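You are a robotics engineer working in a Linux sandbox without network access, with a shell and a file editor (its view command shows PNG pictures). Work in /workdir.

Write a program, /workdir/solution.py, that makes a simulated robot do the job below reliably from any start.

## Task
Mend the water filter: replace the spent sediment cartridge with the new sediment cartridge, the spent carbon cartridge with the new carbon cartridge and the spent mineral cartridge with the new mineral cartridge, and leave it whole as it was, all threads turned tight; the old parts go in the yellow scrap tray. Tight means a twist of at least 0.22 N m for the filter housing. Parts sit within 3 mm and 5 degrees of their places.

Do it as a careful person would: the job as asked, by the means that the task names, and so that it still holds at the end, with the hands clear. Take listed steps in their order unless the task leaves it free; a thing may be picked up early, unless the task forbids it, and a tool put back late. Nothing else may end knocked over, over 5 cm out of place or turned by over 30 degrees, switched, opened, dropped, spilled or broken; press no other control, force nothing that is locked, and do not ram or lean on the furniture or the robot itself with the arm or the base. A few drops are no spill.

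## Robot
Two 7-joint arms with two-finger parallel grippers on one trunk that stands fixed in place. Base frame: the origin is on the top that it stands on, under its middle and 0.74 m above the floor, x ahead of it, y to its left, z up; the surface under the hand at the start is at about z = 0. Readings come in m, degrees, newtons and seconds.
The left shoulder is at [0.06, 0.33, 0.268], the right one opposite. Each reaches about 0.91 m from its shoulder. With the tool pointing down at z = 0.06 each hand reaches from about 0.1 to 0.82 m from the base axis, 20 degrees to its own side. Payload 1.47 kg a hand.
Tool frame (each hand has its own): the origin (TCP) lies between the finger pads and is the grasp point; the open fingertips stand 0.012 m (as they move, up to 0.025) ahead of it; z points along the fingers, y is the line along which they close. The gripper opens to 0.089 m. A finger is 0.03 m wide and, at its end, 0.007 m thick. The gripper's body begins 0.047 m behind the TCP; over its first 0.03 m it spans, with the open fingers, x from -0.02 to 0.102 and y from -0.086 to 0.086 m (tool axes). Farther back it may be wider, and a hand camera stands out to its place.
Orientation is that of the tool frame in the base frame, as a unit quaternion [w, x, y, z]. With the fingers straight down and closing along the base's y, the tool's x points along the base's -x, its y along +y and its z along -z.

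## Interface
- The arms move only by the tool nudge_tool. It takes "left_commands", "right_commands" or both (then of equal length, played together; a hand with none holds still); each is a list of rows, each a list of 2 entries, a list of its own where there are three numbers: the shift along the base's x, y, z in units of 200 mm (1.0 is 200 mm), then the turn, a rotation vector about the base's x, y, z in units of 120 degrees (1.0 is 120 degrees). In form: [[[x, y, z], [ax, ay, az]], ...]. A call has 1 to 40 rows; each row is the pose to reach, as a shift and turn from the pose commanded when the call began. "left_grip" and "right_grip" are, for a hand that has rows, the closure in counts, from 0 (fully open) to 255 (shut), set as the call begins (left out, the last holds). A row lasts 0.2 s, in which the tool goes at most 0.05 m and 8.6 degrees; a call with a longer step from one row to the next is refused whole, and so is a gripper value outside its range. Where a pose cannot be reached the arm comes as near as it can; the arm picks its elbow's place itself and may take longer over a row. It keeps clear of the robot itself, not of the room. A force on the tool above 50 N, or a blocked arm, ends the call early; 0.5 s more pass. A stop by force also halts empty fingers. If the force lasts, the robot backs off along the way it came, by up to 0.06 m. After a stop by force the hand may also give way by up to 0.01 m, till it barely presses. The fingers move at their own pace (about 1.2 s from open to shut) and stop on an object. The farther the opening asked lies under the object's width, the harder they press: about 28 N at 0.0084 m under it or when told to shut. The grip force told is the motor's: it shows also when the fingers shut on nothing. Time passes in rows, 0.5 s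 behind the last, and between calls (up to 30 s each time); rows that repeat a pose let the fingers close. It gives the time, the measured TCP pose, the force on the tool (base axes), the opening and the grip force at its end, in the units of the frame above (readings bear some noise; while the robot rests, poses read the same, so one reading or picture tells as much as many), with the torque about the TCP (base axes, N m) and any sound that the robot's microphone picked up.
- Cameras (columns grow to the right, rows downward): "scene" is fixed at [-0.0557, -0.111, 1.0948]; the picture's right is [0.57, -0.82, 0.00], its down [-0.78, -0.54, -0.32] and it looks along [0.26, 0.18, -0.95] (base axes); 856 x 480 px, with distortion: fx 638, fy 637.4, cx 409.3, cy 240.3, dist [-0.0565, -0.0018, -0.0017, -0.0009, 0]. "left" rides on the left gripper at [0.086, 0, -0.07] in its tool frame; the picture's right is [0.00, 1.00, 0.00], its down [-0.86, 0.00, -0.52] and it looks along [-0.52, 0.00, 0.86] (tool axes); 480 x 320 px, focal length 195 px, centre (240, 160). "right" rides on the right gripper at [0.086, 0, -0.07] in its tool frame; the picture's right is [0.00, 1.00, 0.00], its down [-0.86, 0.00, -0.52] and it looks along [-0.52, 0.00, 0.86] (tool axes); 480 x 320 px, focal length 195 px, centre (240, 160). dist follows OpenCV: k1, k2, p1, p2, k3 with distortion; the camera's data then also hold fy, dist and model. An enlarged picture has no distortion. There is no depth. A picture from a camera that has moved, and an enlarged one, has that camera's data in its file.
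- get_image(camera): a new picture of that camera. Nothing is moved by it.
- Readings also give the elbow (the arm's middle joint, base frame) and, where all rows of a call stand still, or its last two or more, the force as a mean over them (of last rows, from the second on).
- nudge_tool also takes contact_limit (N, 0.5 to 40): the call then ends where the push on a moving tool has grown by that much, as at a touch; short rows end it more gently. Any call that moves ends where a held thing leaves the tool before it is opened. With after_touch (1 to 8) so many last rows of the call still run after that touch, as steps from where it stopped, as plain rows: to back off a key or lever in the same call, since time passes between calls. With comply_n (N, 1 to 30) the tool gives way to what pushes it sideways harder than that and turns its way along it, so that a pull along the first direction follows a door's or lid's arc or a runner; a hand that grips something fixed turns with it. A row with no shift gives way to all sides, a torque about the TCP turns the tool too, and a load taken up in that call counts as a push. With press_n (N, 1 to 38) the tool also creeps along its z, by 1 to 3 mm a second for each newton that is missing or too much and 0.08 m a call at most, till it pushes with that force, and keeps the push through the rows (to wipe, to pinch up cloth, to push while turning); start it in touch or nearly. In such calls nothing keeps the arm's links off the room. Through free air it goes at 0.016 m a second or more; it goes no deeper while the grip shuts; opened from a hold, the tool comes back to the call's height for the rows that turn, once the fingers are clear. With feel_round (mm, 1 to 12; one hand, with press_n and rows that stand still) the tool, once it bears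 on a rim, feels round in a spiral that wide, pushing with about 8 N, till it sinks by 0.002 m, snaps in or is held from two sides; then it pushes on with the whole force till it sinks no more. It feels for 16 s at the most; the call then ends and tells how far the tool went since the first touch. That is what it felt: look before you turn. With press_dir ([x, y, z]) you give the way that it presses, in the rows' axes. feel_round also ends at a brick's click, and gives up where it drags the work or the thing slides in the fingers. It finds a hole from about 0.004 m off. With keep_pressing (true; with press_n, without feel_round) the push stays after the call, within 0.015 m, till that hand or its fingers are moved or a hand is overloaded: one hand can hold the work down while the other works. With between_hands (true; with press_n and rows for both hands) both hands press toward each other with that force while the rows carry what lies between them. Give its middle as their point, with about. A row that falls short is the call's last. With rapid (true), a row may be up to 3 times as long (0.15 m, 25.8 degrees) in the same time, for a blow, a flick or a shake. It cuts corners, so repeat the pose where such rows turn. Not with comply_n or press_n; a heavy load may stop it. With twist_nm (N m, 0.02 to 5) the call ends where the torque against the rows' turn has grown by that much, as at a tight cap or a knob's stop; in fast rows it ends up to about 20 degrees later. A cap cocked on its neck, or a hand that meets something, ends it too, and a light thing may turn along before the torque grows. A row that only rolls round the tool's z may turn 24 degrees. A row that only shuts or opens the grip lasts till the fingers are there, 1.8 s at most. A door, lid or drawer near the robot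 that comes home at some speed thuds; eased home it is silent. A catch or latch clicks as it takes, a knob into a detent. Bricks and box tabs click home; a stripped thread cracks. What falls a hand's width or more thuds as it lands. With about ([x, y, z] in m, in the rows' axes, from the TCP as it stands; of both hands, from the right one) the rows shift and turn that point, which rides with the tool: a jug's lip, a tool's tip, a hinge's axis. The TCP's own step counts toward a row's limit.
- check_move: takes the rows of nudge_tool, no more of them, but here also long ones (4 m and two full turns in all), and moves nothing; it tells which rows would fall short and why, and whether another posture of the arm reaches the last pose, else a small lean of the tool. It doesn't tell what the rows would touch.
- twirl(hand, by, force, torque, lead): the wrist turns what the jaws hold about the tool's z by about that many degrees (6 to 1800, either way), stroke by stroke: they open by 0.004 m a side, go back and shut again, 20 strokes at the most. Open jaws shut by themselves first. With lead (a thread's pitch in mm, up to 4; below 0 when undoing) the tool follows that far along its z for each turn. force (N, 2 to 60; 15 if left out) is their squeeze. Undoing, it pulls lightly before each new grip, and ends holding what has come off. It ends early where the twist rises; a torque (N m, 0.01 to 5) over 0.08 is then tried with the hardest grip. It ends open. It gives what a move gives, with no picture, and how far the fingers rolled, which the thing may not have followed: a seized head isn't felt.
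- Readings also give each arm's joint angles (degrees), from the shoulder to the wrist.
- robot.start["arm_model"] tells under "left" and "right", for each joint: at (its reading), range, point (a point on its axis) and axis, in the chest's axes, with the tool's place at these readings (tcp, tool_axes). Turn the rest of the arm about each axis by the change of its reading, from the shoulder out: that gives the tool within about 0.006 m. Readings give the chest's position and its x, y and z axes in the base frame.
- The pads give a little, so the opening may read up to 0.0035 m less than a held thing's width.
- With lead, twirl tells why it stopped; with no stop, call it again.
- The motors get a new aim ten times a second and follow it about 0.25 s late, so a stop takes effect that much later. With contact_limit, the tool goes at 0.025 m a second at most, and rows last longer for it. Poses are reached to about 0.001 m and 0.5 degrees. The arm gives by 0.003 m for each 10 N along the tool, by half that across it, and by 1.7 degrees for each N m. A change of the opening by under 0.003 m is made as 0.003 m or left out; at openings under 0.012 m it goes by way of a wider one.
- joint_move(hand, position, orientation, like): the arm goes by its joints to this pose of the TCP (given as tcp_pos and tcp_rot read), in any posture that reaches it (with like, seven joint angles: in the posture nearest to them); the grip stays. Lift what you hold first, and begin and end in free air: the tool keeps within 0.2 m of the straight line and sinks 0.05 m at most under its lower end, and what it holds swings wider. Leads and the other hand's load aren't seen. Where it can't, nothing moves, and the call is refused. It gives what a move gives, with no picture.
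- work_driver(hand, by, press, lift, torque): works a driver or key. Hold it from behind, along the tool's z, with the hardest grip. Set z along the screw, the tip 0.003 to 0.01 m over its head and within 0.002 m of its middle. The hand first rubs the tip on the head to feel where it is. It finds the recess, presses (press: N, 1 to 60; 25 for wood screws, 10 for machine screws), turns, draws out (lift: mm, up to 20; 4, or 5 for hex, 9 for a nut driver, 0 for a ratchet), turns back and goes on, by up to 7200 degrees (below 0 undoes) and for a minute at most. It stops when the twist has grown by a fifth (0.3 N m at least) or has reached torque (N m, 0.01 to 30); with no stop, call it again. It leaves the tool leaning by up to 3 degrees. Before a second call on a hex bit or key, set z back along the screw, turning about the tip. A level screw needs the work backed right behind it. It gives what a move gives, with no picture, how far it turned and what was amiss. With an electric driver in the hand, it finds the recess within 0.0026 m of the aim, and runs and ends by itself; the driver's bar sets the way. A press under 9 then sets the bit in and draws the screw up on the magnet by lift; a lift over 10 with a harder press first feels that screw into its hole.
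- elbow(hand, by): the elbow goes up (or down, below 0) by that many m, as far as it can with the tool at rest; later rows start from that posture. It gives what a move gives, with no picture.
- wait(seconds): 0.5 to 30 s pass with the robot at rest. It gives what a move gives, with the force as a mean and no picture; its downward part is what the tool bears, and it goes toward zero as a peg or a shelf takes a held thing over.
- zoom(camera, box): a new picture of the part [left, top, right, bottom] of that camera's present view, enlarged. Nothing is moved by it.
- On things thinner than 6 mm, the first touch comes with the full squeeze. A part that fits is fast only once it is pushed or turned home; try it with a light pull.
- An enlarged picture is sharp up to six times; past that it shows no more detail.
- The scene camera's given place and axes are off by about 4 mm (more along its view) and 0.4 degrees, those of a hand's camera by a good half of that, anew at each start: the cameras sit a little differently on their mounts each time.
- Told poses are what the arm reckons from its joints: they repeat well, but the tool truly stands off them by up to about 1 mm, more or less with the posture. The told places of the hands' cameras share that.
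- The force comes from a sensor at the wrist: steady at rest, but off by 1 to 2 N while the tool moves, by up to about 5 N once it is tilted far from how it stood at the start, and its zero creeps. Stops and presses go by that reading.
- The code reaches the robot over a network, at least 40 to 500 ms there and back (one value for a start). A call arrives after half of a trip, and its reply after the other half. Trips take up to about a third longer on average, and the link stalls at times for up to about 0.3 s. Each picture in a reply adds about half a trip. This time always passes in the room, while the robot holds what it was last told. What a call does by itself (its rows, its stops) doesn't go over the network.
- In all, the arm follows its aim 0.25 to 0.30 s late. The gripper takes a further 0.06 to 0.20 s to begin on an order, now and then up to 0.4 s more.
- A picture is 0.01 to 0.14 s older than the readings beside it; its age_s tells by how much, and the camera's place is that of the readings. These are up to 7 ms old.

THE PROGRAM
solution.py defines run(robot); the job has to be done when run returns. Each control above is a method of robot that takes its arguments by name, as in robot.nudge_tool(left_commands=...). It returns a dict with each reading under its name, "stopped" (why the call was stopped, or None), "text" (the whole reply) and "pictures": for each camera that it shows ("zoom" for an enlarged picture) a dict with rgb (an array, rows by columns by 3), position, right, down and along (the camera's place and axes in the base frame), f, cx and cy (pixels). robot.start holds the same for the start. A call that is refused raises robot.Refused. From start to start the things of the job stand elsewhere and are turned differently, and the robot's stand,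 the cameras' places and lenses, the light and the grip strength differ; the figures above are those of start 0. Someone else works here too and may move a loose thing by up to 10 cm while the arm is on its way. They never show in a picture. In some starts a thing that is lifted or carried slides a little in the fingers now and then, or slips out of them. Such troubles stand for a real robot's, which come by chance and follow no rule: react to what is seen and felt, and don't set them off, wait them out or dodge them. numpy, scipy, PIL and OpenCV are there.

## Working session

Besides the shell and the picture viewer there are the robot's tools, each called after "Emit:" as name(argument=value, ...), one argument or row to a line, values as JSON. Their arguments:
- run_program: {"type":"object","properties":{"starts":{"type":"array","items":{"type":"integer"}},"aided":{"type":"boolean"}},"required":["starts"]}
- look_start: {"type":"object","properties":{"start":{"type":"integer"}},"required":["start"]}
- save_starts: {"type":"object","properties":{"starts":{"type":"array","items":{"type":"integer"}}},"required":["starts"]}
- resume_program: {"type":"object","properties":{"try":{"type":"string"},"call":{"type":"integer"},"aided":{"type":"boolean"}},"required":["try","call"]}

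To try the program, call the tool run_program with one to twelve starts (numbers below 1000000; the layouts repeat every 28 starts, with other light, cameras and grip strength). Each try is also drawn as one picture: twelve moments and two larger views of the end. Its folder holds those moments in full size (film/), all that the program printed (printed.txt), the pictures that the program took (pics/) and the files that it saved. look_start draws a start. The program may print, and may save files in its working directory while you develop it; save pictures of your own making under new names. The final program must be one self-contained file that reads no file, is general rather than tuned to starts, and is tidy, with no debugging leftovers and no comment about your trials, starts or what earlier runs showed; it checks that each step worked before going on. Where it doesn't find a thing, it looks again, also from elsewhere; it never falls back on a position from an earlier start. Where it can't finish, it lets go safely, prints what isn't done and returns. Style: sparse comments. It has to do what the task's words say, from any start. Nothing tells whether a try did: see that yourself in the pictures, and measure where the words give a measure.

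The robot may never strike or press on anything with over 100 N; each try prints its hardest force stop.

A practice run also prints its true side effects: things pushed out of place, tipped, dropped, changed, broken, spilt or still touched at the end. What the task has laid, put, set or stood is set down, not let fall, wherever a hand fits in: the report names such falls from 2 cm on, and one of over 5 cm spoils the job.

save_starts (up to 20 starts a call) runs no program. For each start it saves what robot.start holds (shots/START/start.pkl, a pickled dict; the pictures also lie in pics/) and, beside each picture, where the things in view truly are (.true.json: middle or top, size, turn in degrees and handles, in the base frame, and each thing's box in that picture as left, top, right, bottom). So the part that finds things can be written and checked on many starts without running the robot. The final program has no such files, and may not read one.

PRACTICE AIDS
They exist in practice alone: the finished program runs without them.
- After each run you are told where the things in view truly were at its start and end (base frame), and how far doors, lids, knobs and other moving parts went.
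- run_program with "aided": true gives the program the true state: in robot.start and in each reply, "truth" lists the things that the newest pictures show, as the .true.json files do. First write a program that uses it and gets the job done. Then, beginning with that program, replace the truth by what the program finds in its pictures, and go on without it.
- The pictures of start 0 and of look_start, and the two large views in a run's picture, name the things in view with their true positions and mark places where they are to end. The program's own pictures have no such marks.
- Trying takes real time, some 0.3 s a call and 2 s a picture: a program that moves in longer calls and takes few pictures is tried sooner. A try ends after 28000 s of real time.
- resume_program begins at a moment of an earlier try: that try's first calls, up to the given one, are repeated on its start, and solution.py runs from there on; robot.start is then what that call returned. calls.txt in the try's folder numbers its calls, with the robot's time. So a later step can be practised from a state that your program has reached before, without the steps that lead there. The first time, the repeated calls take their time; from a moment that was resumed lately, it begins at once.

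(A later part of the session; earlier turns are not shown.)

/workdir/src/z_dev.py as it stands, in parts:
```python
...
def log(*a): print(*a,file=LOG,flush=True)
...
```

Emit:
run_program(
  starts=[100,121,122,123,124,125,126,127,128,129,130,131],
  aided=true,
)

```text
start 100: the program ran to its end; ended at 66 s after 43 calls; force stops 0; side effects: none; picture: runs/022_start100/film.png
truly, at the start (base frame, m): new sediment cartridge middle [0.317, 0.167, 0.05], turned 20.0 degrees; new carbon cartridge middle [0.115, -0.012, 0.05], turned -93.0 degrees; new mineral cartridge middle [0.549, 0.09, 0.05], turned -178.0 degrees; filter housing middle [0.32, -0.02, 0.091], turned -90.0 degrees; filter housing middle [0.32, -0.12, 0.091], turned -90.0 degrees; filter housing middle [0.32, -0.22, 0.091], turned -90.0 degrees; spent sediment cartridge middle [0.32, -0.02, 0.08], turned -90.0 degrees; spent carbon cartridge middle [0.32, -0.12, 0.08], turned -90.0 degrees; spent mineral cartridge middle [0.32, -0.22, 0.08], turned -90.0 degrees; yellow scrap tray top [0.25, -0.443, 0.004], turned -104.0 degrees; water filter leaflet middle [0.613, -0.198, 0.133], turned -87.0 degrees; yellow scrap tray middle [0.25, -0.443, 0.018], turned -104.0 degrees; water filter base middle [0.32, -0.14, 0.088], turned -90.0 degrees; spindle bridge middle [0.425, 0.32, 0.01], turned -90.0 degrees; mill top board middle [0.31, 0.29, 0.017], turned -90.0 degrees
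truly, at the end (base frame, m): new sediment cartridge middle [0.317, 0.167, 0.05], turned 20.0 degrees; new carbon cartridge middle [0.115, -0.012, 0.05], turned -93.0 degrees; new mineral cartridge middle [0.549, 0.09, 0.05], turned -178.0 degrees; filter housing middle [0.32, -0.02, 0.091], turned -90.0 degrees; filter housing middle [0.32, -0.12, 0.091], turned -90.0 degrees; filter housing middle [0.32, -0.22, 0.091], turned -90.0 degrees; spent sediment cartridge middle [0.32, -0.02, 0.08], turned -90.0 degrees; spent carbon cartridge middle [0.32, -0.12, 0.08], turned -90.0 degrees; spent mineral cartridge middle [0.32, -0.22, 0.08], turned -90.0 degrees; yellow scrap tray top [0.25, -0.443, 0.004], turned -104.0 degrees
Stopped: cannot see the filter
Not done: no cartridge is replaced
elbow -0.3339 time 66.4

start 121: the program ran to its end; ended at 72 s after 47 calls; force stops 0; side effects: none; picture: runs/022_start121/film.png
truly, at the start (base frame, m): new sediment cartridge middle [0.195, 0.051, 0.05], turned -117.0 degrees; new carbon cartridge middle [0.138, -0.115, 0.05], turned 139.0 degrees; new mineral cartridge middle [0.272, 0.006, 0.05], turned 118.0 degrees; filter housing middle [0.32, -0.12, 0.091], turned -90.0 degrees; filter housing middle [0.32, -0.22, 0.091], turned -90.0 degrees; filter housing middle [0.32, -0.32, 0.091], turned -90.0 degrees; spent sediment cartridge middle [0.32, -0.12, 0.08], turned -90.0 degrees; spent carbon cartridge middle [0.32, -0.22, 0.08], turned -90.0 degrees; spent mineral cartridge middle [0.32, -0.32, 0.08], turned -90.0 degrees; yellow scrap tray top [0.233, -0.534, 0.004], turned -102.0 degrees; yellow scrap tray middle [0.233, -0.534, 0.018], turned -102.0 degrees; water filter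 base middle [0.32, -0.24, 0.088], turned -90.0 degrees; water filter leaflet middle [0.568, -0.355, 0.133], turned -93.0 degrees; spindle bridge middle [0.425, 0.22, 0.01], turned -90.0 degrees; mill top board middle [0.31, 0.19, 0.017], turned -90.0 degrees
truly, at the end (base frame, m): new sediment cartridge middle [0.195, 0.051, 0.05], turned -117.0 degrees; new carbon cartridge middle [0.138, -0.115, 0.05], turned 139.0 degrees; new mineral cartridge middle [0.272, 0.006, 0.05], turned 118.0 degrees; filter housing middle [0.32, -0.12, 0.091], turned -90.0 degrees; filter housing middle [0.32, -0.22, 0.091], turned -90.0 degrees; filter housing middle [0.32, -0.32, 0.091], turned -90.0 degrees; spent sediment cartridge middle [0.32, -0.12, 0.08], turned -90.0 degrees; spent carbon cartridge middle [0.32, -0.22, 0.08], turned -90.0 degrees; spent mineral cartridge middle [0.32, -0.32, 0.08], turned -90.0 degrees; yellow scrap tray top [0.233, -0.534, 0.004], turned -102.0 degrees
Stopped: cannot see the filter
Not done: no cartridge is replaced
elbow -0.335 time 72.1

start 122: the program ran to its end; ended at 1550 s after 883 calls; force stops 0; side effects: filter carbon was dropped, not set down; filter housing was dropped, not set down; filter sediment was dropped, not set down; picture: runs/022_start122/film.png
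truly, at the start (base frame, m): new sediment cartridge middle [0.38, 0.195, 0.05], turned -42.0 degrees; new carbon cartridge middle [0.15, 0.209, 0.05], turned 64.0 degrees; new mineral cartridge middle [0.159, -0.097, 0.05], turned -97.0 degrees; filter housing middle [0.32, 0.08, 0.091], turned -90.0 degrees; filter housing middle [0.32, -0.02, 0.091], turned -90.0 degrees; filter housing middle [0.32, -0.12, 0.091], turned -90.0 degrees; spent sediment cartridge middle [0.32, 0.08, 0.08], turned -90.0 degrees; spent carbon cartridge middle [0.32, -0.02, 0.08], turned -90.0 degrees; spent mineral cartridge middle [0.32, -0.12, 0.08], turned -90.0 degrees; yellow scrap tray top [0.296, -0.346, 0.004], turned -93.0 degrees; yellow scrap tray middle [0.296, -0.346, 0.018], turned -93.0 degrees; water filter base middle [0.32, -0.04, 0.088], turned -90.0 degrees; water filter leaflet middle [0.622, -0.126, 0.133], turned -94.0 degrees
truly, at the end (base frame, m): new sediment cartridge middle [0.316, 0.08, 0.08], turned -62.0 degrees; new carbon cartridge middle [0.316, -0.02, 0.08], turned 162.0 degrees; new mineral cartridge middle [0.318, -0.118, 0.08], turned -91.0 degrees; filter housing middle [0.316, 0.081, 0.091], turned 139.0 degrees; filter housing middle [0.317, -0.019, 0.091], turned 72.0 degrees; filter housing middle [0.319, -0.119, 0.091], turned -178.0 degrees; spent sediment cartridge middle [0.341, -0.349, 0.024], turned 86.0 degrees; spent carbon cartridge middle [0.227, -0.371, 0.054], turned 40.0 degrees; spent mineral cartridge middle [0.233, -0.315, 0.054], turned -120.0 degrees; yellow scrap tray top [0.296, -0.346, 0.004], turned -93.0 degrees
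151 sediment  90 ok; 221 spent sed 90 ok; 300 spent sed 90 ok; 609 sediment  90 ok; 888 spent car 90 ok; 1089 new carbo 90 ok; EVENT hold [-88.665, 0.072, -0.015]; 1181 new carbo 90 ok; The filter is mended.
elbow -0.478 time 1549.9

start 123: the program ran to its end; ended at 1563 s after 923 calls; force stops 0; side effects: filter sediment was dropped, not set down; filter housing was dropped, not set down; picture: runs/022_start123/film.png
truly, at the start (base frame, m): new sediment cartridge middle [0.143, -0.089, 0.05], turned 10.0 degrees; new carbon cartridge middle [0.211, -0.244, 0.05], turned 169.0 degrees; new mineral cartridge middle [0.331, 0.024, 0.05], turned 171.0 degrees; filter housing middle [0.32, -0.12, 0.091], turned -90.0 degrees; filter housing middle [0.32, -0.22, 0.091], turned -90.0 degrees; filter housing middle [0.32, -0.32, 0.091], turned -90.0 degrees; spent sediment cartridge middle [0.32, -0.12, 0.08], turned -90.0 degrees; spent carbon cartridge middle [0.32, -0.22, 0.08], turned -90.0 degrees; spent mineral cartridge middle [0.32, -0.32, 0.08], turned -90.0 degrees; yellow scrap tray top [0.26, -0.534, 0.004], turned -86.0 degrees; water filter base middle [0.32, -0.24, 0.088], turned -90.0 degrees; water filter leaflet middle [0.608, -0.264, 0.133], turned -76.0 degrees; yellow scrap tray middle [0.26, -0.534, 0.018], turned -86.0 degrees; mill top board middle [0.31, 0.19, 0.017], turned -90.0 degrees
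truly, at the end (base frame, m): new sediment cartridge middle [0.313, -0.12, 0.08], turned 37.0 degrees; new carbon cartridge middle [0.315, -0.219, 0.08], turned 163.0 degrees; new mineral cartridge middle [0.318, -0.319, 0.08], turned -179.0 degrees; filter housing middle [0.313, -0.12, 0.091], turned 101.0 degrees; filter housing middle [0.315, -0.22, 0.091], turned 86.0 degrees; filter housing middle [0.318, -0.32, 0.091], turned 131.0 degrees; spent sediment cartridge middle [0.212, -0.55, 0.024], turned -1.0 degrees; spent carbon cartridge middle [0.331, -0.557, 0.054], turned -168.0 degrees; spent mineral cartridge middle [0.326, -0.499, 0.054], turned 148.0 degrees; yellow scrap tray top [0.26, -0.534, 0.004], turned -86.0 degrees
147 sediment  90 ok; 203 spent sed 90 ok; 293 spent sed 90 ok; 354 spent sed 90 ok; 413 spent sed 90 ok; 471 spent sed 90 ok; 532 spent sed 90 ok; 604 spent sed 90 ok; 660 new sedim 90 ok; EVENT hold [56.0, 0.086, 0.013]; 833 sediment  90 ok; 1030 new sedim 82 ok; The filter is mended.
elbow -0.608 time 1563.3

start 124: the program ran to its end; ended at 505 s after 251 calls; force stops 0; side effects: none; picture: runs/022_start124/film.png
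truly, at the start (base frame, m): new sediment cartridge middle [0.122, 0.135, 0.05], turned 32.0 degrees; new carbon cartridge middle [0.279, 0.268, 0.05], turned -158.0 degrees; new mineral cartridge middle [0.497, 0.202, 0.05], turned 135.0 degrees; filter housing middle [0.32, 0.08, 0.091], turned -90.0 degrees; filter housing middle [0.32, -0.02, 0.091], turned -90.0 degrees; filter housing middle [0.32, -0.12, 0.091], turned -90.0 degrees; spent sediment cartridge middle [0.32, 0.08, 0.08], turned -90.0 degrees; spent carbon cartridge middle [0.32, -0.02, 0.08], turned -90.0 degrees; spent mineral cartridge middle [0.32, -0.12, 0.08], turned -90.0 degrees; yellow scrap tray top [0.259, -0.369, 0.004], turned -91.0 degrees; water filter leaflet middle [0.555, -0.067, 0.133], turned -83.0 degrees; water filter base middle [0.32, -0.04, 0.088], turned -90.0 degrees; yellow scrap tray middle [0.259, -0.369, 0.018], turned -91.0 degrees; spindle bridge middle [0.425, 0.42, 0.01], turned -90.0 degrees; mill top board middle [0.31, 0.39, 0.017], turned -90.0 degrees
truly, at the end (base frame, m): new sediment cartridge middle [0.122, 0.135, 0.05], turned 32.0 degrees; new carbon cartridge middle [0.279, 0.268, 0.05], turned -158.0 degrees; new mineral cartridge middle [0.497, 0.202, 0.05], turned 135.0 degrees; filter housing middle [0.289, 0.047, 0.165], turned 167.0 degrees; filter housing middle [0.32, -0.02, 0.091], turned -90.0 degrees; filter housing middle [0.32, -0.12, 0.091], turned -90.0 degrees; spent sediment cartridge middle [0.315, 0.075, 0.083], turned -90.0 degrees; spent carbon cartridge middle [0.32, -0.02, 0.08], turned -90.0 degrees; spent mineral cartridge middle [0.32, -0.12, 0.08], turned -90.0 degrees; yellow scrap tray top [0.259, -0.369, 0.004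], turned -91.0 degrees
502 sediment  35 BAD [0.289, 0.047, 0.165] True; Stopped: cannot find the sediment housing
Not done: the spent sediment cartridge is not in the tray; the spent carbon cartridge is not in the tray; the spent mineral cartridge is not in the tray; the new sediment cartridge is not in its place; the new carbon cartridge is not in its place; the new mineral cartridge is not in its place; the sediment housing is not tightened on a new cartridge; the carbon housing is not tightened on a new cartridge; the mineral housing is not tightened on a new cartridge
elbow -0.453 time 504.9

start 125: the program ran to its end; ended at 412 s after 203 calls; force stops 0; side effects: none; picture: runs/022_start125/film.png
truly, at the start (base frame, m): new sediment cartridge middle [0.26, 0.373, 0.05], turned -95.0 degrees; new carbon cartridge middle [0.159, 0.13, 0.05], turned 28.0 degrees; new mineral cartridge middle [0.443, 0.351, 0.05], turned 164.0 degrees; filter housing middle [0.27, 0.23, 0.091], turned -90.0 degrees; filter housing middle [0.27, 0.13, 0.091], turned -90.0 degrees; filter housing middle [0.27, 0.03, 0.091], turned -90.0 degrees; spent sediment cartridge middle [0.27, 0.23, 0.08], turned -90.0 degrees; spent carbon cartridge middle [0.27, 0.13, 0.08], turned -90.0 degrees; spent mineral cartridge middle [0.27, 0.03, 0.08], turned -90.0 degrees; yellow scrap tray top [0.255, -0.174, 0.004], turned -100.0 degrees; water filter leaflet middle [0.548, 0.038, 0.133], turned -86.0 degrees; mill top board middle [0.26, 0.54, 0.017], turned -90.0 degrees; spindle bridge middle [0.375, 0.57, 0.01], turned -90.0 degrees; water filter base middle [0.27, 0.11, 0.088], turned -90.0 degrees; mill back wall middle [0.24, 0.645, 0.031], turned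 0.0 degrees; yellow scrap tray middle [0.255, -0.174, 0.018], turned -100.0 degrees
truly, at the end (base frame, m): new sediment cartridge middle [0.258, 0.472, 0.02], turned 89.0 degrees; new carbon cartridge middle [0.159, 0.13, 0.05], turned 28.0 degrees; new mineral cartridge middle [0.528, 0.344, 0.02], turned -54.0 degrees; filter housing middle [0.374, 0.371, 0.029], turned 133.0 degrees; filter housing middle [0.27, 0.13, 0.091], turned -90.0 degrees; filter housing middle [0.27, 0.03, 0.091], turned -90.0 degrees; spent sediment cartridge middle [0.323, -0.16, 0.054], turned -111.0 degrees; spent carbon cartridge middle [0.27, 0.13, 0.08], turned -90.0 degrees; spent mineral cartridge middle [0.27, 0.03, 0.08], turned -90.0 degrees; yellow scrap tray top [0.255, -0.174, 0.004], turned -100.0 degrees
165 sediment  90 ok; 270 new sedim 90 ok; 335 new sedim 90 ok; 407 new sedim 90 ok; Stopped: no way to take the new sediment cartridge
Not done: the spent carbon cartridge is not in the tray; the spent mineral cartridge is not in the tray; the new sediment cartridge is not in its place; the new carbon cartridge is not in its place; the new mineral cartridge is not in its place; the sediment housing is not tightened on a new cartridge; the carbon housing is not tightened on a new cartridge; the mineral housing is not tightened on a new cartridge
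elbow -0.3349 time 411.4

start 126: the program ran to its end; ended at 247 s after 163 calls; force stops 0; side effects: filter sediment old was dropped, not set down; picture: runs/022_start126/film.png
truly, at the start (base frame, m): new sediment cartridge middle [0.446, 0.224, 0.05], turned 33.0 degrees; new carbon cartridge middle [0.202, 0.162, 0.05], turned 62.0 degrees; new mineral cartridge middle [0.401, 0.358, 0.05], turned 91.0 degrees; filter housing middle [0.32, 0.23, 0.091], turned -90.0 degrees; filter housing middle [0.32, 0.13, 0.091], turned -90.0 degrees; filter housing middle [0.32, 0.03, 0.091], turned -90.0 degrees; spent sediment cartridge middle [0.32, 0.23, 0.08], turned -90.0 degrees; spent carbon cartridge middle [0.32, 0.13, 0.08], turned -90.0 degrees; spent mineral cartridge middle [0.32, 0.03, 0.08], turned -90.0 degrees; water filter leaflet middle [0.635, 0.079, 0.133], turned -84.0 degrees; spindle bridge middle [0.425, 0.57, 0.01], turned -90.0 degrees; water filter base middle [0.32, 0.11, 0.088], turned -90.0 degrees; mill top board middle [0.31, 0.54, 0.017], turned -90.0 degrees; mill back wall middle [0.29, 0.645, 0.031], turned 0.0 degrees; grounds drawer middle [0.433, 0.71, 0.028], turned -90.0 degrees; yellow scrap tray middle [0.272, -0.196, 0.018], turned -79.0 degrees
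truly, at the end (base frame, m): new sediment cartridge middle [0.582, 0.401, 0.05], turned 85.0 degrees; new carbon cartridge middle [0.202, 0.162, 0.05], turned 62.0 degrees; new mineral cartridge middle [0.401, 0.358, 0.05], turned 91.0 degrees; filter housing middle [0.464, 0.353, 0.061], turned 121.0 degrees; filter housing middle [0.32, 0.13, 0.091], turned -90.0 degrees; filter housing middle [0.32, 0.03, 0.091], turned -90.0 degrees; spent sediment cartridge middle [0.467, 0.122, 0.02], turned -174.0 degrees; spent carbon cartridge middle [0.32, 0.13, 0.08], turned -90.0 degrees; spent mineral cartridge middle [0.32, 0.03, 0.08], turned -90.0 degrees; yellow scrap tray top [0.272, -0.196, 0.004], turned -79.0 degrees
181 spent sed 90 BAD [0.467, 0.122, 0.02] False; Stopped: no way to take the spent sediment cartridge
Not done: the spent sediment cartridge is not in the tray; the spent carbon cartridge is not in the tray; the spent mineral cartridge is not in the tray; the new sediment cartridge is not in its place; the new carbon cartridge is not in its place; the new mineral cartridge is not in its place; the sediment housing is not tightened on a new cartridge; the carbon housing is not tightened on a new cartridge; the mineral housing is not tightened on a new cartridge
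elbow -0.3341 time 246.7

start 127: the program ran to its end; ended at 262 s after 147 calls; force stops 0; side effects: none; picture: runs/022_start127/film.png
truly, at the start (base frame, m): new sediment cartridge middle [0.414, 0.092, 0.05], turned -165.0 degrees; new carbon cartridge middle [0.203, 0.3, 0.05], turned -86.0 degrees; new mineral cartridge middle [0.201, 0.138, 0.05], turned -150.0 degrees; filter housing middle [0.32, 0.18, 0.091], turned -90.0 degrees; filter housing middle [0.32, 0.08, 0.091], turned -90.0 degrees; filter housing middle [0.32, -0.02, 0.091], turned -90.0 degrees; spent sediment cartridge middle [0.32, 0.18, 0.08], turned -90.0 degrees; spent carbon cartridge middle [0.32, 0.08, 0.08], turned -90.0 degrees; spent mineral cartridge middle [0.32, -0.02, 0.08], turned -90.0 degrees; yellow scrap tray top [0.299, -0.241, 0.004], turned -106.0 degrees; water filter leaflet middle [0.591, 0.112, 0.133], turned -80.0 degrees; water filter base middle [0.32, 0.06, 0.088], turned -90.0 degrees; yellow scrap tray middle [0.299, -0.241, 0.018], turned -106.0 degrees; mill top board middle [0.31, 0.49, 0.017], turned -90.0 degrees; spindle bridge middle [0.425, 0.52, 0.01], turned -90.0 degrees
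truly, at the end (base frame, m): new sediment cartridge middle [0.414, 0.092, 0.05], turned -165.0 degrees; new carbon cartridge middle [0.203, 0.3, 0.05], turned -86.0 degrees; new mineral cartridge middle [0.208, 0.197, 0.02], turned 173.0 degrees; filter housing middle [0.077, 0.02, 0.029], turned -152.0 degrees; filter housing middle [0.32, 0.08, 0.091], turned -90.0 degrees; filter housing middle [0.32, -0.02, 0.091], turned -90.0 degrees; spent sediment cartridge middle [0.514, -0.254, 0.02], turned -60.0 degrees; spent carbon cartridge middle [0.32, 0.08, 0.08], turned -90.0 degrees; spent mineral cartridge middle [0.32, -0.02, 0.08], turned -90.0 degrees; yellow scrap tray top [0.299, -0.241, 0.004], turned -106.0 degrees
140 sediment  90 ok; 203 spent sed 90 ok; EVENT hold [-84.0, 0.078, -0.013]; EVENT hold [-123.0, 0.112, -0.007]; Stopped: no place for the spent sediment cartridge
Not done: the spent sediment cartridge is not in the tray; the spent carbon cartridge is not in the tray; the spent mineral cartridge is not in the tray; the new sediment cartridge is not in its place; the new carbon cartridge is not in its place; the new mineral cartridge is not in its place; the sediment housing is not tightened on a new cartridge; the carbon housing is not tightened on a new cartridge; the mineral housing is not tightened on a new cartridge
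elbow -0.3711 time 262.3

start 128: the program ran to its end; ended at 68 s after 43 calls; force stops 0; side effects: none; picture: runs/022_start128/film.png
truly, at the start (base frame, m): new sediment cartridge middle [0.317, 0.167, 0.05], turned 20.0 degrees; new carbon cartridge middle [0.115, -0.012, 0.05], turned -93.0 degrees; new mineral cartridge middle [0.549, 0.09, 0.05], turned -178.0 degrees; filter housing middle [0.32, -0.02, 0.091], turned -90.0 degrees; filter housing middle [0.32, -0.12, 0.091], turned -90.0 degrees; filter housing middle [0.32, -0.22, 0.091], turned -90.0 degrees; spent sediment cartridge middle [0.32, -0.02, 0.08], turned -90.0 degrees; spent carbon cartridge middle [0.32, -0.12, 0.08], turned -90.0 degrees; spent mineral cartridge middle [0.32, -0.22, 0.08], turned -90.0 degrees; yellow scrap tray top [0.25, -0.443, 0.004], turned -104.0 degrees; water filter leaflet middle [0.613, -0.198, 0.133], turned -87.0 degrees; water filter base middle [0.32, -0.14, 0.088], turned -90.0 degrees; yellow scrap tray middle [0.25, -0.443, 0.018], turned -104.0 degrees; mill top board middle [0.31, 0.29, 0.017], turned -90.0 degrees; spindle bridge middle [0.425, 0.32, 0.01], turned -90.0 degrees; mill back wall middle [0.29, 0.395, 0.031], turned 0.0 degrees
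truly, at the end (base frame, m): new sediment cartridge middle [0.317, 0.167, 0.05], turned 20.0 degrees; new carbon cartridge middle [0.115, -0.012, 0.05], turned -93.0 degrees; new mineral cartridge middle [0.549, 0.09, 0.05], turned -178.0 degrees; filter housing middle [0.32, -0.02, 0.091], turned -90.0 degrees; filter housing middle [0.32, -0.12, 0.091], turned -90.0 degrees; filter housing middle [0.32, -0.22, 0.091], turned -90.0 degrees; spent sediment cartridge middle [0.32, -0.02, 0.08], turned -90.0 degrees; spent carbon cartridge middle [0.32, -0.12, 0.08], turned -90.0 degrees; spent mineral cartridge middle [0.32, -0.22, 0.08], turned -90.0 degrees; yellow scrap tray top [0.25, -0.443, 0.004], turned -104.0 degrees
Stopped: cannot see the filter
Not done: no cartridge is replaced
elbow -0.5081 time 67.5

start 129: the program ran to its end; ended at 1439 s after 845 calls; force stops 0; side effects: none; picture: runs/022_start129/film.png
truly, at the start (base frame, m): new sediment cartridge middle [0.429, 0.021, 0.05], turned -91.0 degrees; new carbon cartridge middle [0.248, 0.184, 0.05], turned -10.0 degrees; new mineral cartridge middle [0.171, -0.04, 0.05], turned -134.0 degrees; filter housing middle [0.32, 0.08, 0.091], turned -90.0 degrees; filter housing middle [0.32, -0.02, 0.091], turned -90.0 degrees; filter housing middle [0.32, -0.12, 0.091], turned -90.0 degrees; spent sediment cartridge middle [0.32, 0.08, 0.08], turned -90.0 degrees; spent carbon cartridge middle [0.32, -0.02, 0.08], turned -90.0 degrees; spent mineral cartridge middle [0.32, -0.12, 0.08], turned -90.0 degrees; yellow scrap tray top [0.405, -0.336, 0.004], turned -97.0 degrees; water filter leaflet middle [0.587, 0.058, 0.133], turned -90.0 degrees; water filter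 base middle [0.32, -0.04, 0.088], turned -90.0 degrees; yellow scrap tray middle [0.405, -0.336, 0.018], turned -97.0 degrees
truly, at the end (base frame, m): new sediment cartridge middle [0.319, 0.079, 0.08], turned 58.0 degrees; new carbon cartridge middle [0.248, 0.184, 0.05], turned -10.0 degrees; new mineral cartridge middle [0.139, -0.106, 0.02], turned 155.0 degrees; filter housing middle [0.136, 0.092, 0.029], turned -119.0 degrees; filter housing middle [0.32, -0.02, 0.091], turned -90.0 degrees; filter housing middle [0.32, -0.12, 0.091], turned -90.0 degrees; spent sediment cartridge middle [0.325, -0.035, 0.202], turned -104.0 degrees; spent carbon cartridge middle [0.32, -0.02, 0.08], turned -90.0 degrees; spent mineral cartridge middle [0.32, -0.12, 0.08], turned -90.0 degrees; yellow scrap tray top [0.284, -0.361, 0.004], turned -93.0 degrees
147 sediment  90 BAD [0.094, 0.06, 0.029] False; 213 spent sed 0 BAD [0.325, -0.035, 0.202] False; 274 spent sed 0 BAD [0.325, -0.035, 0.202] False; 333 spent sed 0 BAD [0.325, -0.035, 0.202] False; 414 spent sed 0 BAD [0.325, -0.035, 0.202] False; 475 spent sed 0 BAD [0.325, -0.035, 0.202] False; 548 spent sed 0 BAD [0.325, -0.035, 0.202] False; 623 spent sed 0 BAD [0.325, -0.035, 0.202] False; 680 spent sed 0 BAD [0.325, -0.035, 0.202] False; EVENT 697.6 right slip; 743 new sedim 90 ok; EVENT 762.4 left slip; 806 new sedim 90 ok; 932 new sedim 90 ok; EVENT 960.4 left slip; 999 new sedim 90 ok; EVENT hold [56.0, 0.088, 0.011]; 1165 sediment  90 ok; 1222 sediment  90 ok; 1309 sediment  90 BAD [0.138, 0.096, 0.029] False; 1379 sediment  90 ok; Stopped: no place for the sediment housing
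Not done: the spent carbon cartridge is not in the tray; the spent mineral cartridge is not in the tray; the new carbon cartridge is not in its place; the new mineral cartridge is not in its place; the sediment housing is not tightened on a new cartridge; the carbon housing is not tightened on a new cartridge; the mineral housing is not tightened on a new cartridge
elbow -0.4598 time 1438.5

start 130: the program ran to its end; ended at 1228 s after 735 calls; force stops 0; side effects: filter carbon on the floor; filter carbon old was dropped, not set down; filter housing was dropped, not set down; filter sediment was dropped, not set down; filter housing was dropped, not set down; filter carbon was dropped, not set down; picture: runs/022_start130/film.png
truly, at the start (base frame, m): new sediment cartridge middle [0.157, -0.062, 0.05], turned -62.0 degrees; new carbon cartridge middle [0.105, 0.166, 0.05], turned 86.0 degrees; new mineral cartridge middle [0.375, 0.253, 0.05], turned -53.0 degrees; filter housing middle [0.32, 0.08, 0.091], turned -90.0 degrees; filter housing middle [0.32, -0.02, 0.091], turned -90.0 degrees; filter housing middle [0.32, -0.12, 0.091], turned -90.0 degrees; spent sediment cartridge middle [0.32, 0.08, 0.08], turned -90.0 degrees; spent carbon cartridge middle [0.32, -0.02, 0.08], turned -90.0 degrees; spent mineral cartridge middle [0.32, -0.12, 0.08], turned -90.0 degrees; yellow scrap tray top [0.305, -0.347, 0.004], turned -112.0 degrees; water filter leaflet middle [0.568, -0.021, 0.133], turned -86.0 degrees; water filter base middle [0.32, -0.04, 0.088], turned -90.0 degrees; spindle bridge middle [0.425, 0.42, 0.01], turned -90.0 degrees; mill top board middle [0.31, 0.39, 0.017], turned -90.0 degrees; yellow scrap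 tray middle [0.305, -0.347, 0.018], turned -112.0 degrees; mill back wall middle [0.29, 0.495, 0.031], turned 0.0 degrees
truly, at the end (base frame, m): new sediment cartridge middle [0.32, 0.079, 0.08], turned -42.0 degrees; new carbon cartridge middle [-0.188, 0.376, -0.72], turned 133.0 degrees; new mineral cartridge middle [0.375, 0.253, 0.05], turned -53.0 degrees; filter housing middle [0.32, 0.08, 0.091], turned -100.0 degrees; filter housing middle [0.226, 0.103, 0.029], turned -14.0 degrees; filter housing middle [0.32, -0.12, 0.091], turned -90.0 degrees; spent sediment cartridge middle [0.295, -0.375, 0.054], turned -156.0 degrees; spent carbon cartridge middle [0.322, -0.334, 0.054], turned 94.0 degrees; spent mineral cartridge middle [0.32, -0.12, 0.08], turned -90.0 degrees; yellow scrap tray top [0.306, -0.346, 0.004], turned -112.0 degrees
207 new sedim 111 ok; EVENT hold [49.538, 0.114, 0.023]; 285 new sedim 90 ok; EVENT 356.1 left slip; 397 new sedim 90 ok; EVENT 485.4 left slip; 592 sediment  90 ok; 815 carbon ho 90 ok; 943 new carbo 90 BAD [-0.188, 0.376, -0.72] False; 1225 new carbo 90 BAD [-0.188, 0.376, -0.72] False; Stopped: no way to take the new carbon cartridge
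Not done: the spent mineral cartridge is not in the tray; the new carbon cartridge is not in its place; the new mineral cartridge is not in its place; the carbon housing is not tightened on a new cartridge; the mineral housing is not tightened on a new cartridge
elbow -0.4651 time 1228.2

start 131: the program ran to its end; ended at 2607 s after 1211 calls; force stops 0; side effects: none; picture: runs/022_start131/film.png
truly, at the start (base frame, m): new sediment cartridge middle [0.171, 0.142, 0.05], turned -112.0 degrees; new carbon cartridge middle [0.356, 0.341, 0.05], turned 49.0 degrees; new mineral cartridge middle [0.461, 0.388, 0.05], turned -61.0 degrees; filter housing middle [0.32, 0.18, 0.091], turned -90.0 degrees; filter housing middle [0.32, 0.08, 0.091], turned -90.0 degrees; filter housing middle [0.32, -0.02, 0.091], turned -90.0 degrees; spent sediment cartridge middle [0.32, 0.18, 0.08], turned -90.0 degrees; spent carbon cartridge middle [0.32, 0.08, 0.08], turned -90.0 degrees; spent mineral cartridge middle [0.32, -0.02, 0.08], turned -90.0 degrees; yellow scrap tray top [0.305, -0.237, 0.004], turned -102.0 degrees; spindle bridge middle [0.425, 0.52, 0.01], turned -90.0 degrees; water filter base middle [0.32, 0.06, 0.088], turned -90.0 degrees; water filter leaflet middle [0.626, 0.027, 0.133], turned -96.0 degrees; mill top board middle [0.31, 0.49, 0.017], turned -90.0 degrees; grounds drawer middle [0.433, 0.66, 0.028], turned -90.0 degrees; mill back wall middle [0.29, 0.595, 0.031], turned 0.0 degrees
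truly, at the end (base frame, m): new sediment cartridge middle [0.399, 0.221, 0.02], turned 2.0 degrees; new carbon cartridge middle [0.402, 0.461, 0.02], turned 1.0 degrees; new mineral cartridge middle [0.461, 0.388, 0.05], turned -61.0 degrees; filter housing middle [0.502, 0.225, 0.028], turned 96.0 degrees; filter housing middle [0.32, 0.08, 0.091], turned -90.0 degrees; filter housing middle [0.32, -0.02, 0.091], turned -90.0 degrees; spent sediment cartridge middle [0.376, -0.224, 0.054], turned -105.0 degrees; spent carbon cartridge middle [0.32, 0.08, 0.08], turned -90.0 degrees; spent mineral cartridge middle [0.32, -0.02, 0.08], turned -90.0 degrees; yellow scrap tray top [0.305, -0.238, 0.004], turned -102.0 degrees
171 sediment  90 BAD [0.477, 0.179, 0.029] False; 277 new sedim 90 ok; 349 new carbo 90 ok; 418 new sedim 90 ok; 486 new sedim 90 ok; 557 new sedim 90 ok; 626 new sedim 90 ok; 696 new sedim 90 ok; 768 new sedim 90 ok; 838 new sedim 90 ok; 908 new sedim 90 ok; 981 new sedim 90 ok; 1050 new sedim 90 ok; 1120 new sedim 90 ok; 1194 new sedim 90 ok; 1269 new sedim 90 ok; 1339 new sedim 90 ok; 1408 new sedim 90 ok; 1480 new sedim 90 ok; 1548 new sedim 90 ok; 1615 new sedim 90 ok; 1687 new sedim 90 ok; 1760 new sedim 90 ok; 1828 new sedim 90 ok; 1898 new sedim 90 ok; 1967 new sedim 90 ok; 2041 new sedim 90 ok; 2112 new sedim 90 ok; 2186 new sedim 90 ok; 2254 new sedim 90 ok; 2322 new sedim 90 ok; 2391 new sedim 90 ok; 2461 new sedim 90 ok; 2535 new sedim 90 ok; 2603 new sedim 90 ok; Stopped: the sediment stage keeps going wrong
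Not done: the spent carbon cartridge is not in the tray; the spent mineral cartridge is not in the tray; the new sediment cartridge is not in its place; the new carbon cartridge is not in its place; the new mineral cartridge is not in its place; the sediment housing is not tightened on a new cartridge; the carbon housing is not tightened on a new cartridge; the mineral housing is not tightened on a new cartridge
elbow -0.3339 time 2606.8
```

```bash
cd /workdir; for s in 100 121 128; do echo == $s; grep -n "CALIB\|FIT_TOP\|REFUSED\|FIND_SEATS" runs/022_start$s/log.txt | cut -c1-260 | head -12; done
```

```text
== 100
21:CALIBRATE (right,((0.7823,[ 0.322 -0.224],[126.6821 123.1072 110.5977]),(0.6956,[ 0.32 -0.02],[134.4075 129.0458 117.6428]),(0.6930,[ 0.32  -0.124],[119.4133 115.294  103.3652]),(0.2410,[ 0.236 -0.356],[167.     129.0548  58.4778]))) -> False 0.0s
25:FIT_TOP ([ 0.32 -0.02],0.1520,(0.0290,0.1220,0.0100,(0.0285)),0.0220) -> (0.6676,[ 0.322 -0.02 ]) 0.0s
28:FIT_TOP ([ 0.32 -0.02],0.1520,(0.0290,0.1220,0.0100,(0.0285)),0.0220) -> (0.6196,[ 0.3164 -0.0196]) 0.0s
29:CALIBRATE (left,((0.7823,[ 0.322 -0.224],[126.6821 123.1072 110.5977]),(0.6956,[ 0.32 -0.02],[134.4075 129.0458 117.6428]),(0.6930,[ 0.32  -0.124],[119.4133 115.294  103.3652]),(0.2410,[ 0.236 -0.356],[167.     129.0548  58.4778]))) -> True 0.1s
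48:CALIBRATE (right,((0.7572,[ 0.322 -0.224],[129.9695 126.4343 113.4348]),(0.7553,[ 0.322 -0.022],[134.6875 130.3831 117.9972]),(0.6536,[ 0.322 -0.124],[127.6407 123.8761 111.1238]),(0.1907,[ 0.236 -0.356],[169.1392 130.3009  53.1401]))) -> False 0.0s
== 121
23:FIT_TOP ([ 0.282 -0.446],0.1520,(0.0290,0.1220,0.0100,(0.0285)),0.0220) -> (0.3428,[ 0.3007 -0.4564]) 0.0s
26:FIT_TOP ([ 0.282 -0.446],0.1520,(0.0290,0.1220,0.0100,(0.0285)),0.0220) -> (0.1788,[ 0.2835 -0.4475]) 0.0s
27:CALIBRATE (right,((0.8020,[ 0.32  -0.118],[100.1944  98.317   91.8315]),(0.6664,[ 0.32 -0.32],[103.8974  98.4203  89.383 ]),(0.5066,[ 0.322 -0.216],[111.7335 107.0068  98.4513]),(0.4515,[ 0.282 -0.446],[153.0298 111.5842  31.813 ]))) -> False 0.1s
31:FIT_TOP ([ 0.32  -0.118],0.1520,(0.0290,0.1220,0.0100,(0.0285)),0.0220) -> (0.6591,[ 0.3193 -0.1209]) 0.0s
34:FIT_TOP ([ 0.32  -0.118],0.1520,(0.0290,0.1220,0.0100,(0.0285)),0.0220) -> (0.6385,[ 0.3198 -0.1192]) 0.0s
35:CALIBRATE (left,((0.8020,[ 0.32  -0.118],[100.1944  98.317   91.8315]),(0.6664,[ 0.32 -0.32],[103.8974  98.4203  89.383 ]),(0.5066,[ 0.322 -0.216],[111.7335 107.0068  98.4513]),(0.4515,[ 0.282 -0.446],[153.0298 111.5842  31.813 ]))) -> True 0.1s
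54:CALIBRATE (right,((0.8374,[ 0.32  -0.118],[104.5132  99.6292  91.8315]),(0.6582,[ 0.32 -0.32],[107.394  101.8696  91.782 ]),(0.6423,[ 0.32  -0.216],[117.2823 112.0755 103.6787]),(0.2350,[ 0.282 -0.446],[143.1818 107.7848  32.6475]))) -> False 0.0s
== 128
21:CALIBRATE (right,((0.9863,[ 0.32  -0.118],[125.0391 120.5926 104.5273]),(0.9078,[ 0.322 -0.218],[121.864  117.8366 102.2803]),(0.8969,[ 0.32 -0.02],[131.5625 130.7635 115.2526]),(0.3313,[ 0.098 -0.328],[244.1403 237.5816 217.1224]))) -> False 0.0s
25:FIT_TOP ([ 0.32  -0.118],0.1520,(0.0290,0.1220,0.0100,(0.0285)),0.0220) -> (0.5309,[ 0.3198 -0.1196]) 0.0s
28:FIT_TOP ([ 0.32  -0.118],0.1520,(0.0290,0.1220,0.0100,(0.0285)),0.0220) -> (0.6132,[ 0.3213 -0.119 ]) 0.0s
29:CALIBRATE (left,((0.9863,[ 0.32  -0.118],[125.0391 120.5926 104.5273]),(0.9078,[ 0.322 -0.218],[121.864  117.8366 102.2803]),(0.8969,[ 0.32 -0.02],[131.5625 130.7635 115.2526]),(0.3313,[ 0.098 -0.328],[244.1403 237.5816 217.1224]))) -> True 0.1s
48:CALIBRATE (right,((1.0404,[ 0.32  -0.118],[122.3699 118.0549 102.0311]),(0.9817,[ 0.32  -0.018],[132.0063 130.9343 115.7326]),(0.9663,[ 0.322 -0.218],[127.0312 122.0352 106.0301]),(0.0831,[ 0.31  -0.376],[162.1299 119.4946  38.0091]))) -> False 0.0s
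```

```bash
cd /workdir && for s in 122 123; do echo == $s; grep -n "^SPOT.* 0.03[06] \|SPOILT\|DROPPED\|^SCREW\|^UNSCREW" runs/022_start$s/log.txt | cut -c1-110; done
```

```text
== 122
44:SPOT (left,<sediment housing [0.3177 0.0803] 0.030 None>) -> None 0.0s
59:UNSCREW (left,<sediment housing [0.3177 0.0803] 0.030 None>) -> None 0.0s
67:DROPPED sediment housing [0.318 0.08  0.312]
106:SPOT (right,<spent sediment cartridge [0.3188 0.0796] 0.030 None>) -> None 0.0s
117:DROPPED spent sediment cartridge [0.315 0.009 0.284]
230:SPOT (left,<new sediment cartridge [0.3177 0.0794] 0.030 None>) -> None 0.0s
292:DROPPED sediment housing [0.319 0.081 0.312]
322:SPOT (left,<sediment housing [0.3176 0.0804] 0.036 None>) -> None 0.0s
351:SPOT (left,<new sediment cartridge [0.3145 0.0808] 0.030 None>) -> None 0.0s
362:DROPPED new sediment cartridge [0.316 0.08  0.284]
391:SPOT (left,<new sediment cartridge [0.3148 0.0808] 0.030 None>) -> None 0.0s
413:SPOT (left,<new sediment cartridge [0.3146 0.0815] 0.030 None>) -> None 0.0s
432:DROPPED sediment housing [0.339 0.095 0.312]
535:SPOT (left,<sediment housing [0.3135 0.0807] 0.036 None>) -> None 0.0s
541:SPOT (left,<sediment housing [0.316  0.0803] 0.036 None>) -> None 0.0s
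559:SPOT (left,<sediment housing [0.3149 0.081 ] 0.030 None>) -> None 0.0s
560:SCREW (<sediment housing [0.3149 0.081 ] 0.030 None>,[0.3177 0.0803]) -> None 0.1s
567:SPOT (left,<carbon housing [ 0.3146 -0.0187] 0.030 None>) -> None 0.0s
582:UNSCREW (left,<carbon housing [ 0.3146 -0.0187] 0.030 None>) -> None 0.1s
609:SPOT (right,<spent carbon cartridge [ 0.3175 -0.0216] 0.030 None>) -> None 0.0s
620:DROPPED spent carbon cartridge [ 0.304 -0.073  0.284]
662:SPOILT carbon housing
791:DROPPED new carbon cartridge [0.246 0.076 0.284]
953:SPOT (left,<new carbon cartridge [ 0.3147 -0.0197] 0.030 None>) -> None 0.0s
982:SPOT (left,<carbon housing [ 0.3147 -0.0194] 0.036 None>) -> None 0.0s
988:SPOT (left,<carbon housing [ 0.3175 -0.02  ] 0.036 None>) -> None 0.0s
1006:SPOT (left,<carbon housing [ 0.3167 -0.0192] 0.030 None>) -> None 0.0s
1007:SCREW (<carbon housing [ 0.3167 -0.0192] 0.030 None>,[ 0.3146 -0.0187]) -> None 0.1s
1014:SPOT (left,<mineral housing [ 0.317  -0.1184] 0.030 None>) -> None 0.0s
1025:UNSCREW (left,<mineral housing [ 0.317  -0.1184] 0.030 None>) -> None 0.0s
1051:SPOT (left,<spent mineral cartridge [ 0.3168 -0.1192] 0.030 None>) -> None 0.0s
1104:SPOT (right,<new mineral cartridge [ 0.3169 -0.1196] 0.030 None>) -> None 0.0s
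1134:SPOT (left,<mineral housing [ 0.3167 -0.1183] 0.036 None>) -> None 0.0s
1141:SPOT (right,<mineral housing [ 0.3186 -0.12  ] 0.036 None>) -> None 0.0s
1159:SPOT (right,<mineral housing [ 0.3185 -0.1197] 0.030 None>) -> None 0.0s
1160:SCREW (<mineral housing [ 0.3185 -0.1197] 0.030 None>,[ 0.317  -0.1184]) -> None 0.1s
== 123
45:SPOT (right,<sediment housing [ 0.3182 -0.1201] 0.030 None>) -> None 0.0s
60:UNSCREW (right,<sediment housing [ 0.3182 -0.1201] 0.030 None>) -> None 0.0s
68:DROPPED sediment housing [0.213 0.005 0.312]
108:SPOT (right,<spent sediment cartridge [ 0.3193 -0.1201] 0.030 None>) -> None 0.0s
119:DROPPED spent sediment cartridge [ 0.315 -0.134  0.284]
474:DROPPED new sediment cartridge [ 0.287 -0.115  0.284]
580:SPOT (right,<new sediment cartridge [ 0.3185 -0.1191] 0.030 None>) -> None 0.0s
697:DROPPED sediment housing [ 0.318 -0.12   0.312]
727:SPOT (right,<sediment housing [ 0.3186 -0.1197] 0.036 None>) -> None 0.0s
756:SPOT (right,<new sediment cartridge [ 0.3136 -0.12  ] 0.030 None>) -> None 0.0s
767:DROPPED new sediment cartridge [ 0.318 -0.12   0.284]
872:SPOT (right,<new sediment cartridge [ 0.3124 -0.1192] 0.030 None>) -> None 0.0s
902:SPOT (right,<sediment housing [ 0.3132 -0.1196] 0.036 None>) -> None 0.0s
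908:SPOT (right,<sediment housing [ 0.3141 -0.1206] 0.036 None>) -> None 0.0s
926:SPOT (right,<sediment housing [ 0.3118 -0.1207] 0.030 None>) -> None 0.0s
927:SCREW (<sediment housing [ 0.3118 -0.1207] 0.030 None>,[ 0.31 -0.12]) -> None 0.1s
934:SPOT (right,<carbon housing [ 0.3141 -0.2197] 0.030 None>) -> None 0.0s
949:UNSCREW (right,<carbon housing [ 0.3141 -0.2197] 0.030 None>) -> None 0.0s
975:SPOT (right,<spent carbon cartridge [ 0.315  -0.2206] 0.030 None>) -> None 0.0s
1026:SPOT (right,<new carbon cartridge [ 0.3144 -0.2191] 0.030 None>) -> None 0.0s
1054:SPOT (right,<carbon housing [ 0.3142 -0.2199] 0.036 None>) -> None 0.0s
1060:SPOT (right,<carbon housing [ 0.3154 -0.2207] 0.036 None>) -> None 0.0s
1078:SPOT (right,<carbon housing [ 0.3141 -0.2213] 0.030 None>) -> None 0.0s
1079:SCREW (<carbon housing [ 0.3141 -0.2213] 0.030 None>,[ 0.3141 -0.2197]) -> None 0.1s
1086:SPOT (right,<mineral housing [ 0.3171 -0.3194] 0.030 None>) -> None 0.0s
1101:UNSCREW (right,<mineral housing [ 0.3171 -0.3194] 0.030 None>) -> None 0.0s
1127:SPOT (right,<spent mineral cartridge [ 0.3174 -0.3204] 0.030 None>) -> None 0.0s
1178:SPOT (right,<new mineral cartridge [ 0.3168 -0.3188] 0.030 None>) -> None 0.0s
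1207:SPOT (right,<mineral housing [ 0.3172 -0.3198] 0.036 None>) -> None 0.0s
1213:SPOT (right,<mineral housing [ 0.3166 -0.3196] 0.036 None>) -> None 0.0s
1231:SPOT (right,<mineral housing [ 0.3173 -0.32  ] 0.030 None>) -> None 0.0s
1232:SCREW (<mineral housing [ 0.3173 -0.32  ] 0.030 None>,[ 0.3171 -0.3194]) -> None 0.1s
```

```bash
cd /workdir && cat > ev.sh <<'E'
#!/bin/bash
# ev.sh run from to
grep -n "^[A-Z]\|left the tool" runs/$1/log.txt | grep -v "FIT_TOP\|TOP_H\|CALIB\|FIND_\|FOLLOW.*\(None\|False\)\|LOOKS.*True\|RECOVER\|SEARCH\|PLAN.*None 0\|:SPOT.*None 0\|RELEASE\|MAKE_R" | sed -E 's/<<run_path>[^>]*>//; s/\(0.02[0-9]+,0.1[0-9]+,0.01[0-9]+,\([0-9.,]+\)\),?//; s/(PLAN \(<[^>]*>).*(\) -> )/\1\2/; s/\(View,View,View\),//; s/([0-9]\.[0-9]{3})[0-9]/\1/g; s/\.000([,)])/\1/g; s/ +/ /g; s/ cartridge//; s/ [0-9.]+s$//' | awk -F: -v a=${2:-0} -v b=${3:-99999} '$1>=a && $1<=b' | cut -c1-${4:-200}
E
chmod +x ev.sh; ./ev.sh 022_start125 60; echo; ./ev.sh 022_start126 100
```

```text
67:DROPPED sediment housing [0.34 0.295 0.312]
87:CANDIDATES ([0.34 0.294],<sediment housing [0.34 0.294] 0.030 None>) -> ((0.686,[0.371 0.368],0.001,[ 0.731 0.667 -0.141]),(0.459,[0.314 0.024],0.035,[0.097 0.875 0.473 ]))
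96:STUDY ([0.371 0.368],0.001,[ 0.731 0.667 -0.141]) -> ([0.372 0.371],0,[0.730 0.683 0. ])
98:TRUTH {'name': 'filter housing', 'centre': [0.374, 0.371, 0.029], 'size': [0.058, 0.058, 0.122], 'yaw': 133.0, 'tilt': 90, 'foot_top_z': [-0.012, 0.07]}
100:PLAN (<spent sediment [0.269 0.23 ] 0.030 None>) -> (left,([0.269 0.23 0.114 ],139.468,0),(0,0.084,0))
108:FEEL_DOWN (([0.269 0.230 0.114 ],139.468,0),5) -> 0.000
115:FIT_HOLD (([ 0.322 -0.158 0.284 ],118.287,0),(0,0.084,0)) -> (0,0.084,0)
122:FEEL_DOWN (([ 0.322 -0.158 0.07 ],118.287,0),4) -> 0.019
123:SET_DOWN (left,<spent sediment [0.269 0.230] 0.030 None>,([ 0.322 -0.158 0.088 ],118.287,0),(tray,[ 0.322 -0.158],0.004,0)) -> True
130:PLAN (<new sediment [0.262 0.374] 0.000 None>) -> (left,([0.262 0.374 0.084],192.288,0),(0,0.084,0))
139:FEEL_DOWN (([0.257 0.372 0.084 ],192.288,0),5) -> 0.000
147:DROPPED new sediment [0.261 0.335 0.284]
167:CANDIDATES ([0.264 0.287],<new sediment [0.264 0.287] 0.000 None>) -> ((0.898,[0.313 0.417],0.002,[ 0.507 0.861 -0.036 ]),(0.763,[0.322 0.152],0.026,[-0.464 0.884 0.039]),(0.690,[0.210 0.070],0.03
176:STUDY ([0.313 0.417],0.002,[ 0.507 0.861 -0.036 ]) -> ([0.315 0.418],0,[-0.512 -0.859 0. ])
178:TRUTH {'name': 'new sediment', 'centre': [0.315, 0.42, 0.02], 'size': [0.043, 0.041, 0.1], 'yaw': 149.0, 'tilt': 90, 'foot_top_z': [-0.006, 0.047]}
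187:FEEL_DOWN (([0.314 0.395 0.037 ],149.199,0),4) -> 0.027
190:ROLL_CLEAR (<new sediment [0.315 0.418] 0.000 [-0.51 -0.86 0. ]>) raised Lost()
211:CANDIDATES ([0.315 0.418],<new sediment [0.315 0.418] 0.000 [-0.51 -0.86 0. ]>) -> ((1.258,[0.305 0.427],0.003,[ 0.553 0.827 -0.093]),(1.255,[0.305 0.427],0.003,[ 0.553 0.827 -0.091]),(0.710,[0.52
220:STUDY ([0.305 0.427],0.003,[ 0.553 0.827 -0.093]) -> ([0.305 0.425],0,[0.574 0.818 0. ])
222:TRUTH {'name': 'new sediment', 'centre': [0.306, 0.427, 0.02], 'size': [0.043, 0.041, 0.1], 'yaw': 145.0, 'tilt': 90, 'foot_top_z': [-0.009, 0.05]}
230:FEEL_DOWN (([0.319 0.390 0.037 ],324.930,0),4) -> 0.000
233:ROLL_CLEAR (<new sediment [0.305 0.425] 0.000 [0.57 0.82 0. ]>) raised Lost()
254:CANDIDATES ([0.305 0.425],<new sediment [0.305 0.425] 0.000 [0.57 0.82 0. ]>) -> ((1.303,[0.261 0.471],0.002,[ 0.993 -0.014 -0.117]),(1.302,[0.261 0.471],0.002,[ 0.993 -0.012 -0.116]),(0.688,[0.52
263:STUDY ([0.261 0.471],0.002,[ 0.993 -0.014 -0.117]) -> ([0.259 0.470],0,[ 0.999 -0.017 0. ])
265:TRUTH {'name': 'new sediment', 'centre': [0.258, 0.472, 0.02], 'size': [0.043, 0.041, 0.1], 'yaw': 89.0, 'tilt': 90, 'foot_top_z': [-0.009, 0.05]}
270:ROLL_CLEAR (<new sediment [0.259 0.470] 0.000 [ 1. -0.02 0. ]>) raised Failed('no way to take the new sediment cartridge')

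107:DROPPED spent sediment [0.325 0.012 0.284]
127:CANDIDATES ([ 0.326 -0.035],<spent sediment [ 0.326 -0.035] 0.030 None>) -> ((1.035,[0.459 0.117],0.008,[ 0.054 -0.992 0.110]),(1.035,[0.459 0.117 ],0.009,[ 0.054 -0.992 0.110]),(0.557,[0.434 0.07
136:STUDY ([0.459 0.117],0.008,[ 0.054 -0.992 0.110]) -> ([0.466 0.113],0.012,[ 0.079 -0.966 0.243])
138:TRUTH {'name': 'spent sediment', 'centre': [0.467, 0.122, 0.02], 'size': [0.043, 0.041, 0.1], 'yaw': -174.0, 'tilt': 90, 'foot_top_z': [-0.006, 0.047]}
143:PLAN (<new sediment [0.444 0.228] 0.000 None>) -> (left,([0.444 0.228 0.084],135.124,0),(0,0.084,0))
144:SPOILT new sediment
146:PLAN (<new sediment [0.449 0.193] 0.000 None>) -> (left,([0.449 0.193 0.084 ],115.684,0),(0,0.084,0))
151:SPOT (left,<new sediment [0.449 0.193] 0.000 None>) raised Lost()
172:CANDIDATES ([0.449 0.193],<new sediment [0.449 0.193] 0.000 None>) -> ((1.354,[0.443 0.225],0,None))
174:TRUTH {'name': 'new sediment', 'centre': [0.446, 0.224, 0.05], 'size': [0.043, 0.041, 0.1], 'yaw': 33.0, 'tilt': 0, 'foot_top_z': [0.0, 0.1]}
179:PLAN (<new sediment [0.443 0.225] 0.000 None>) -> (left,([0.443 0.225 0.084 ],134.757,0),(0,0.084,0))
181:PLAN (<new sediment [0.443 0.225] 0.000 None>) -> (left,([0.443 0.225 0.084 ],134.757,0),(0,0.084,0))
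189:FEEL_DOWN (([0.444 0.226 0.084 ],134.757,0),5) -> 0.000
196:FIT_HOLD (([0.58 0.4 0.284],187.666,0),(0,0.084,0)) -> (0,0.084,0)
201:FEEL_DOWN (([0.58 0.4 0.066],187.666,0),4) -> 0.018
202:SET_DOWN (left,<new sediment [0.444 0.226] 0.000 None>,([0.58 0.4 0.084],187.666,0),(table,[0.58 0.4 ],0,0.011)) -> True
213:ROLL_CLEAR (<spent sediment [0.466 0.113] 0.012 [ 0.08 -0.97 0.24]>) raised Failed('no way to take the spent sediment cartridge')
```

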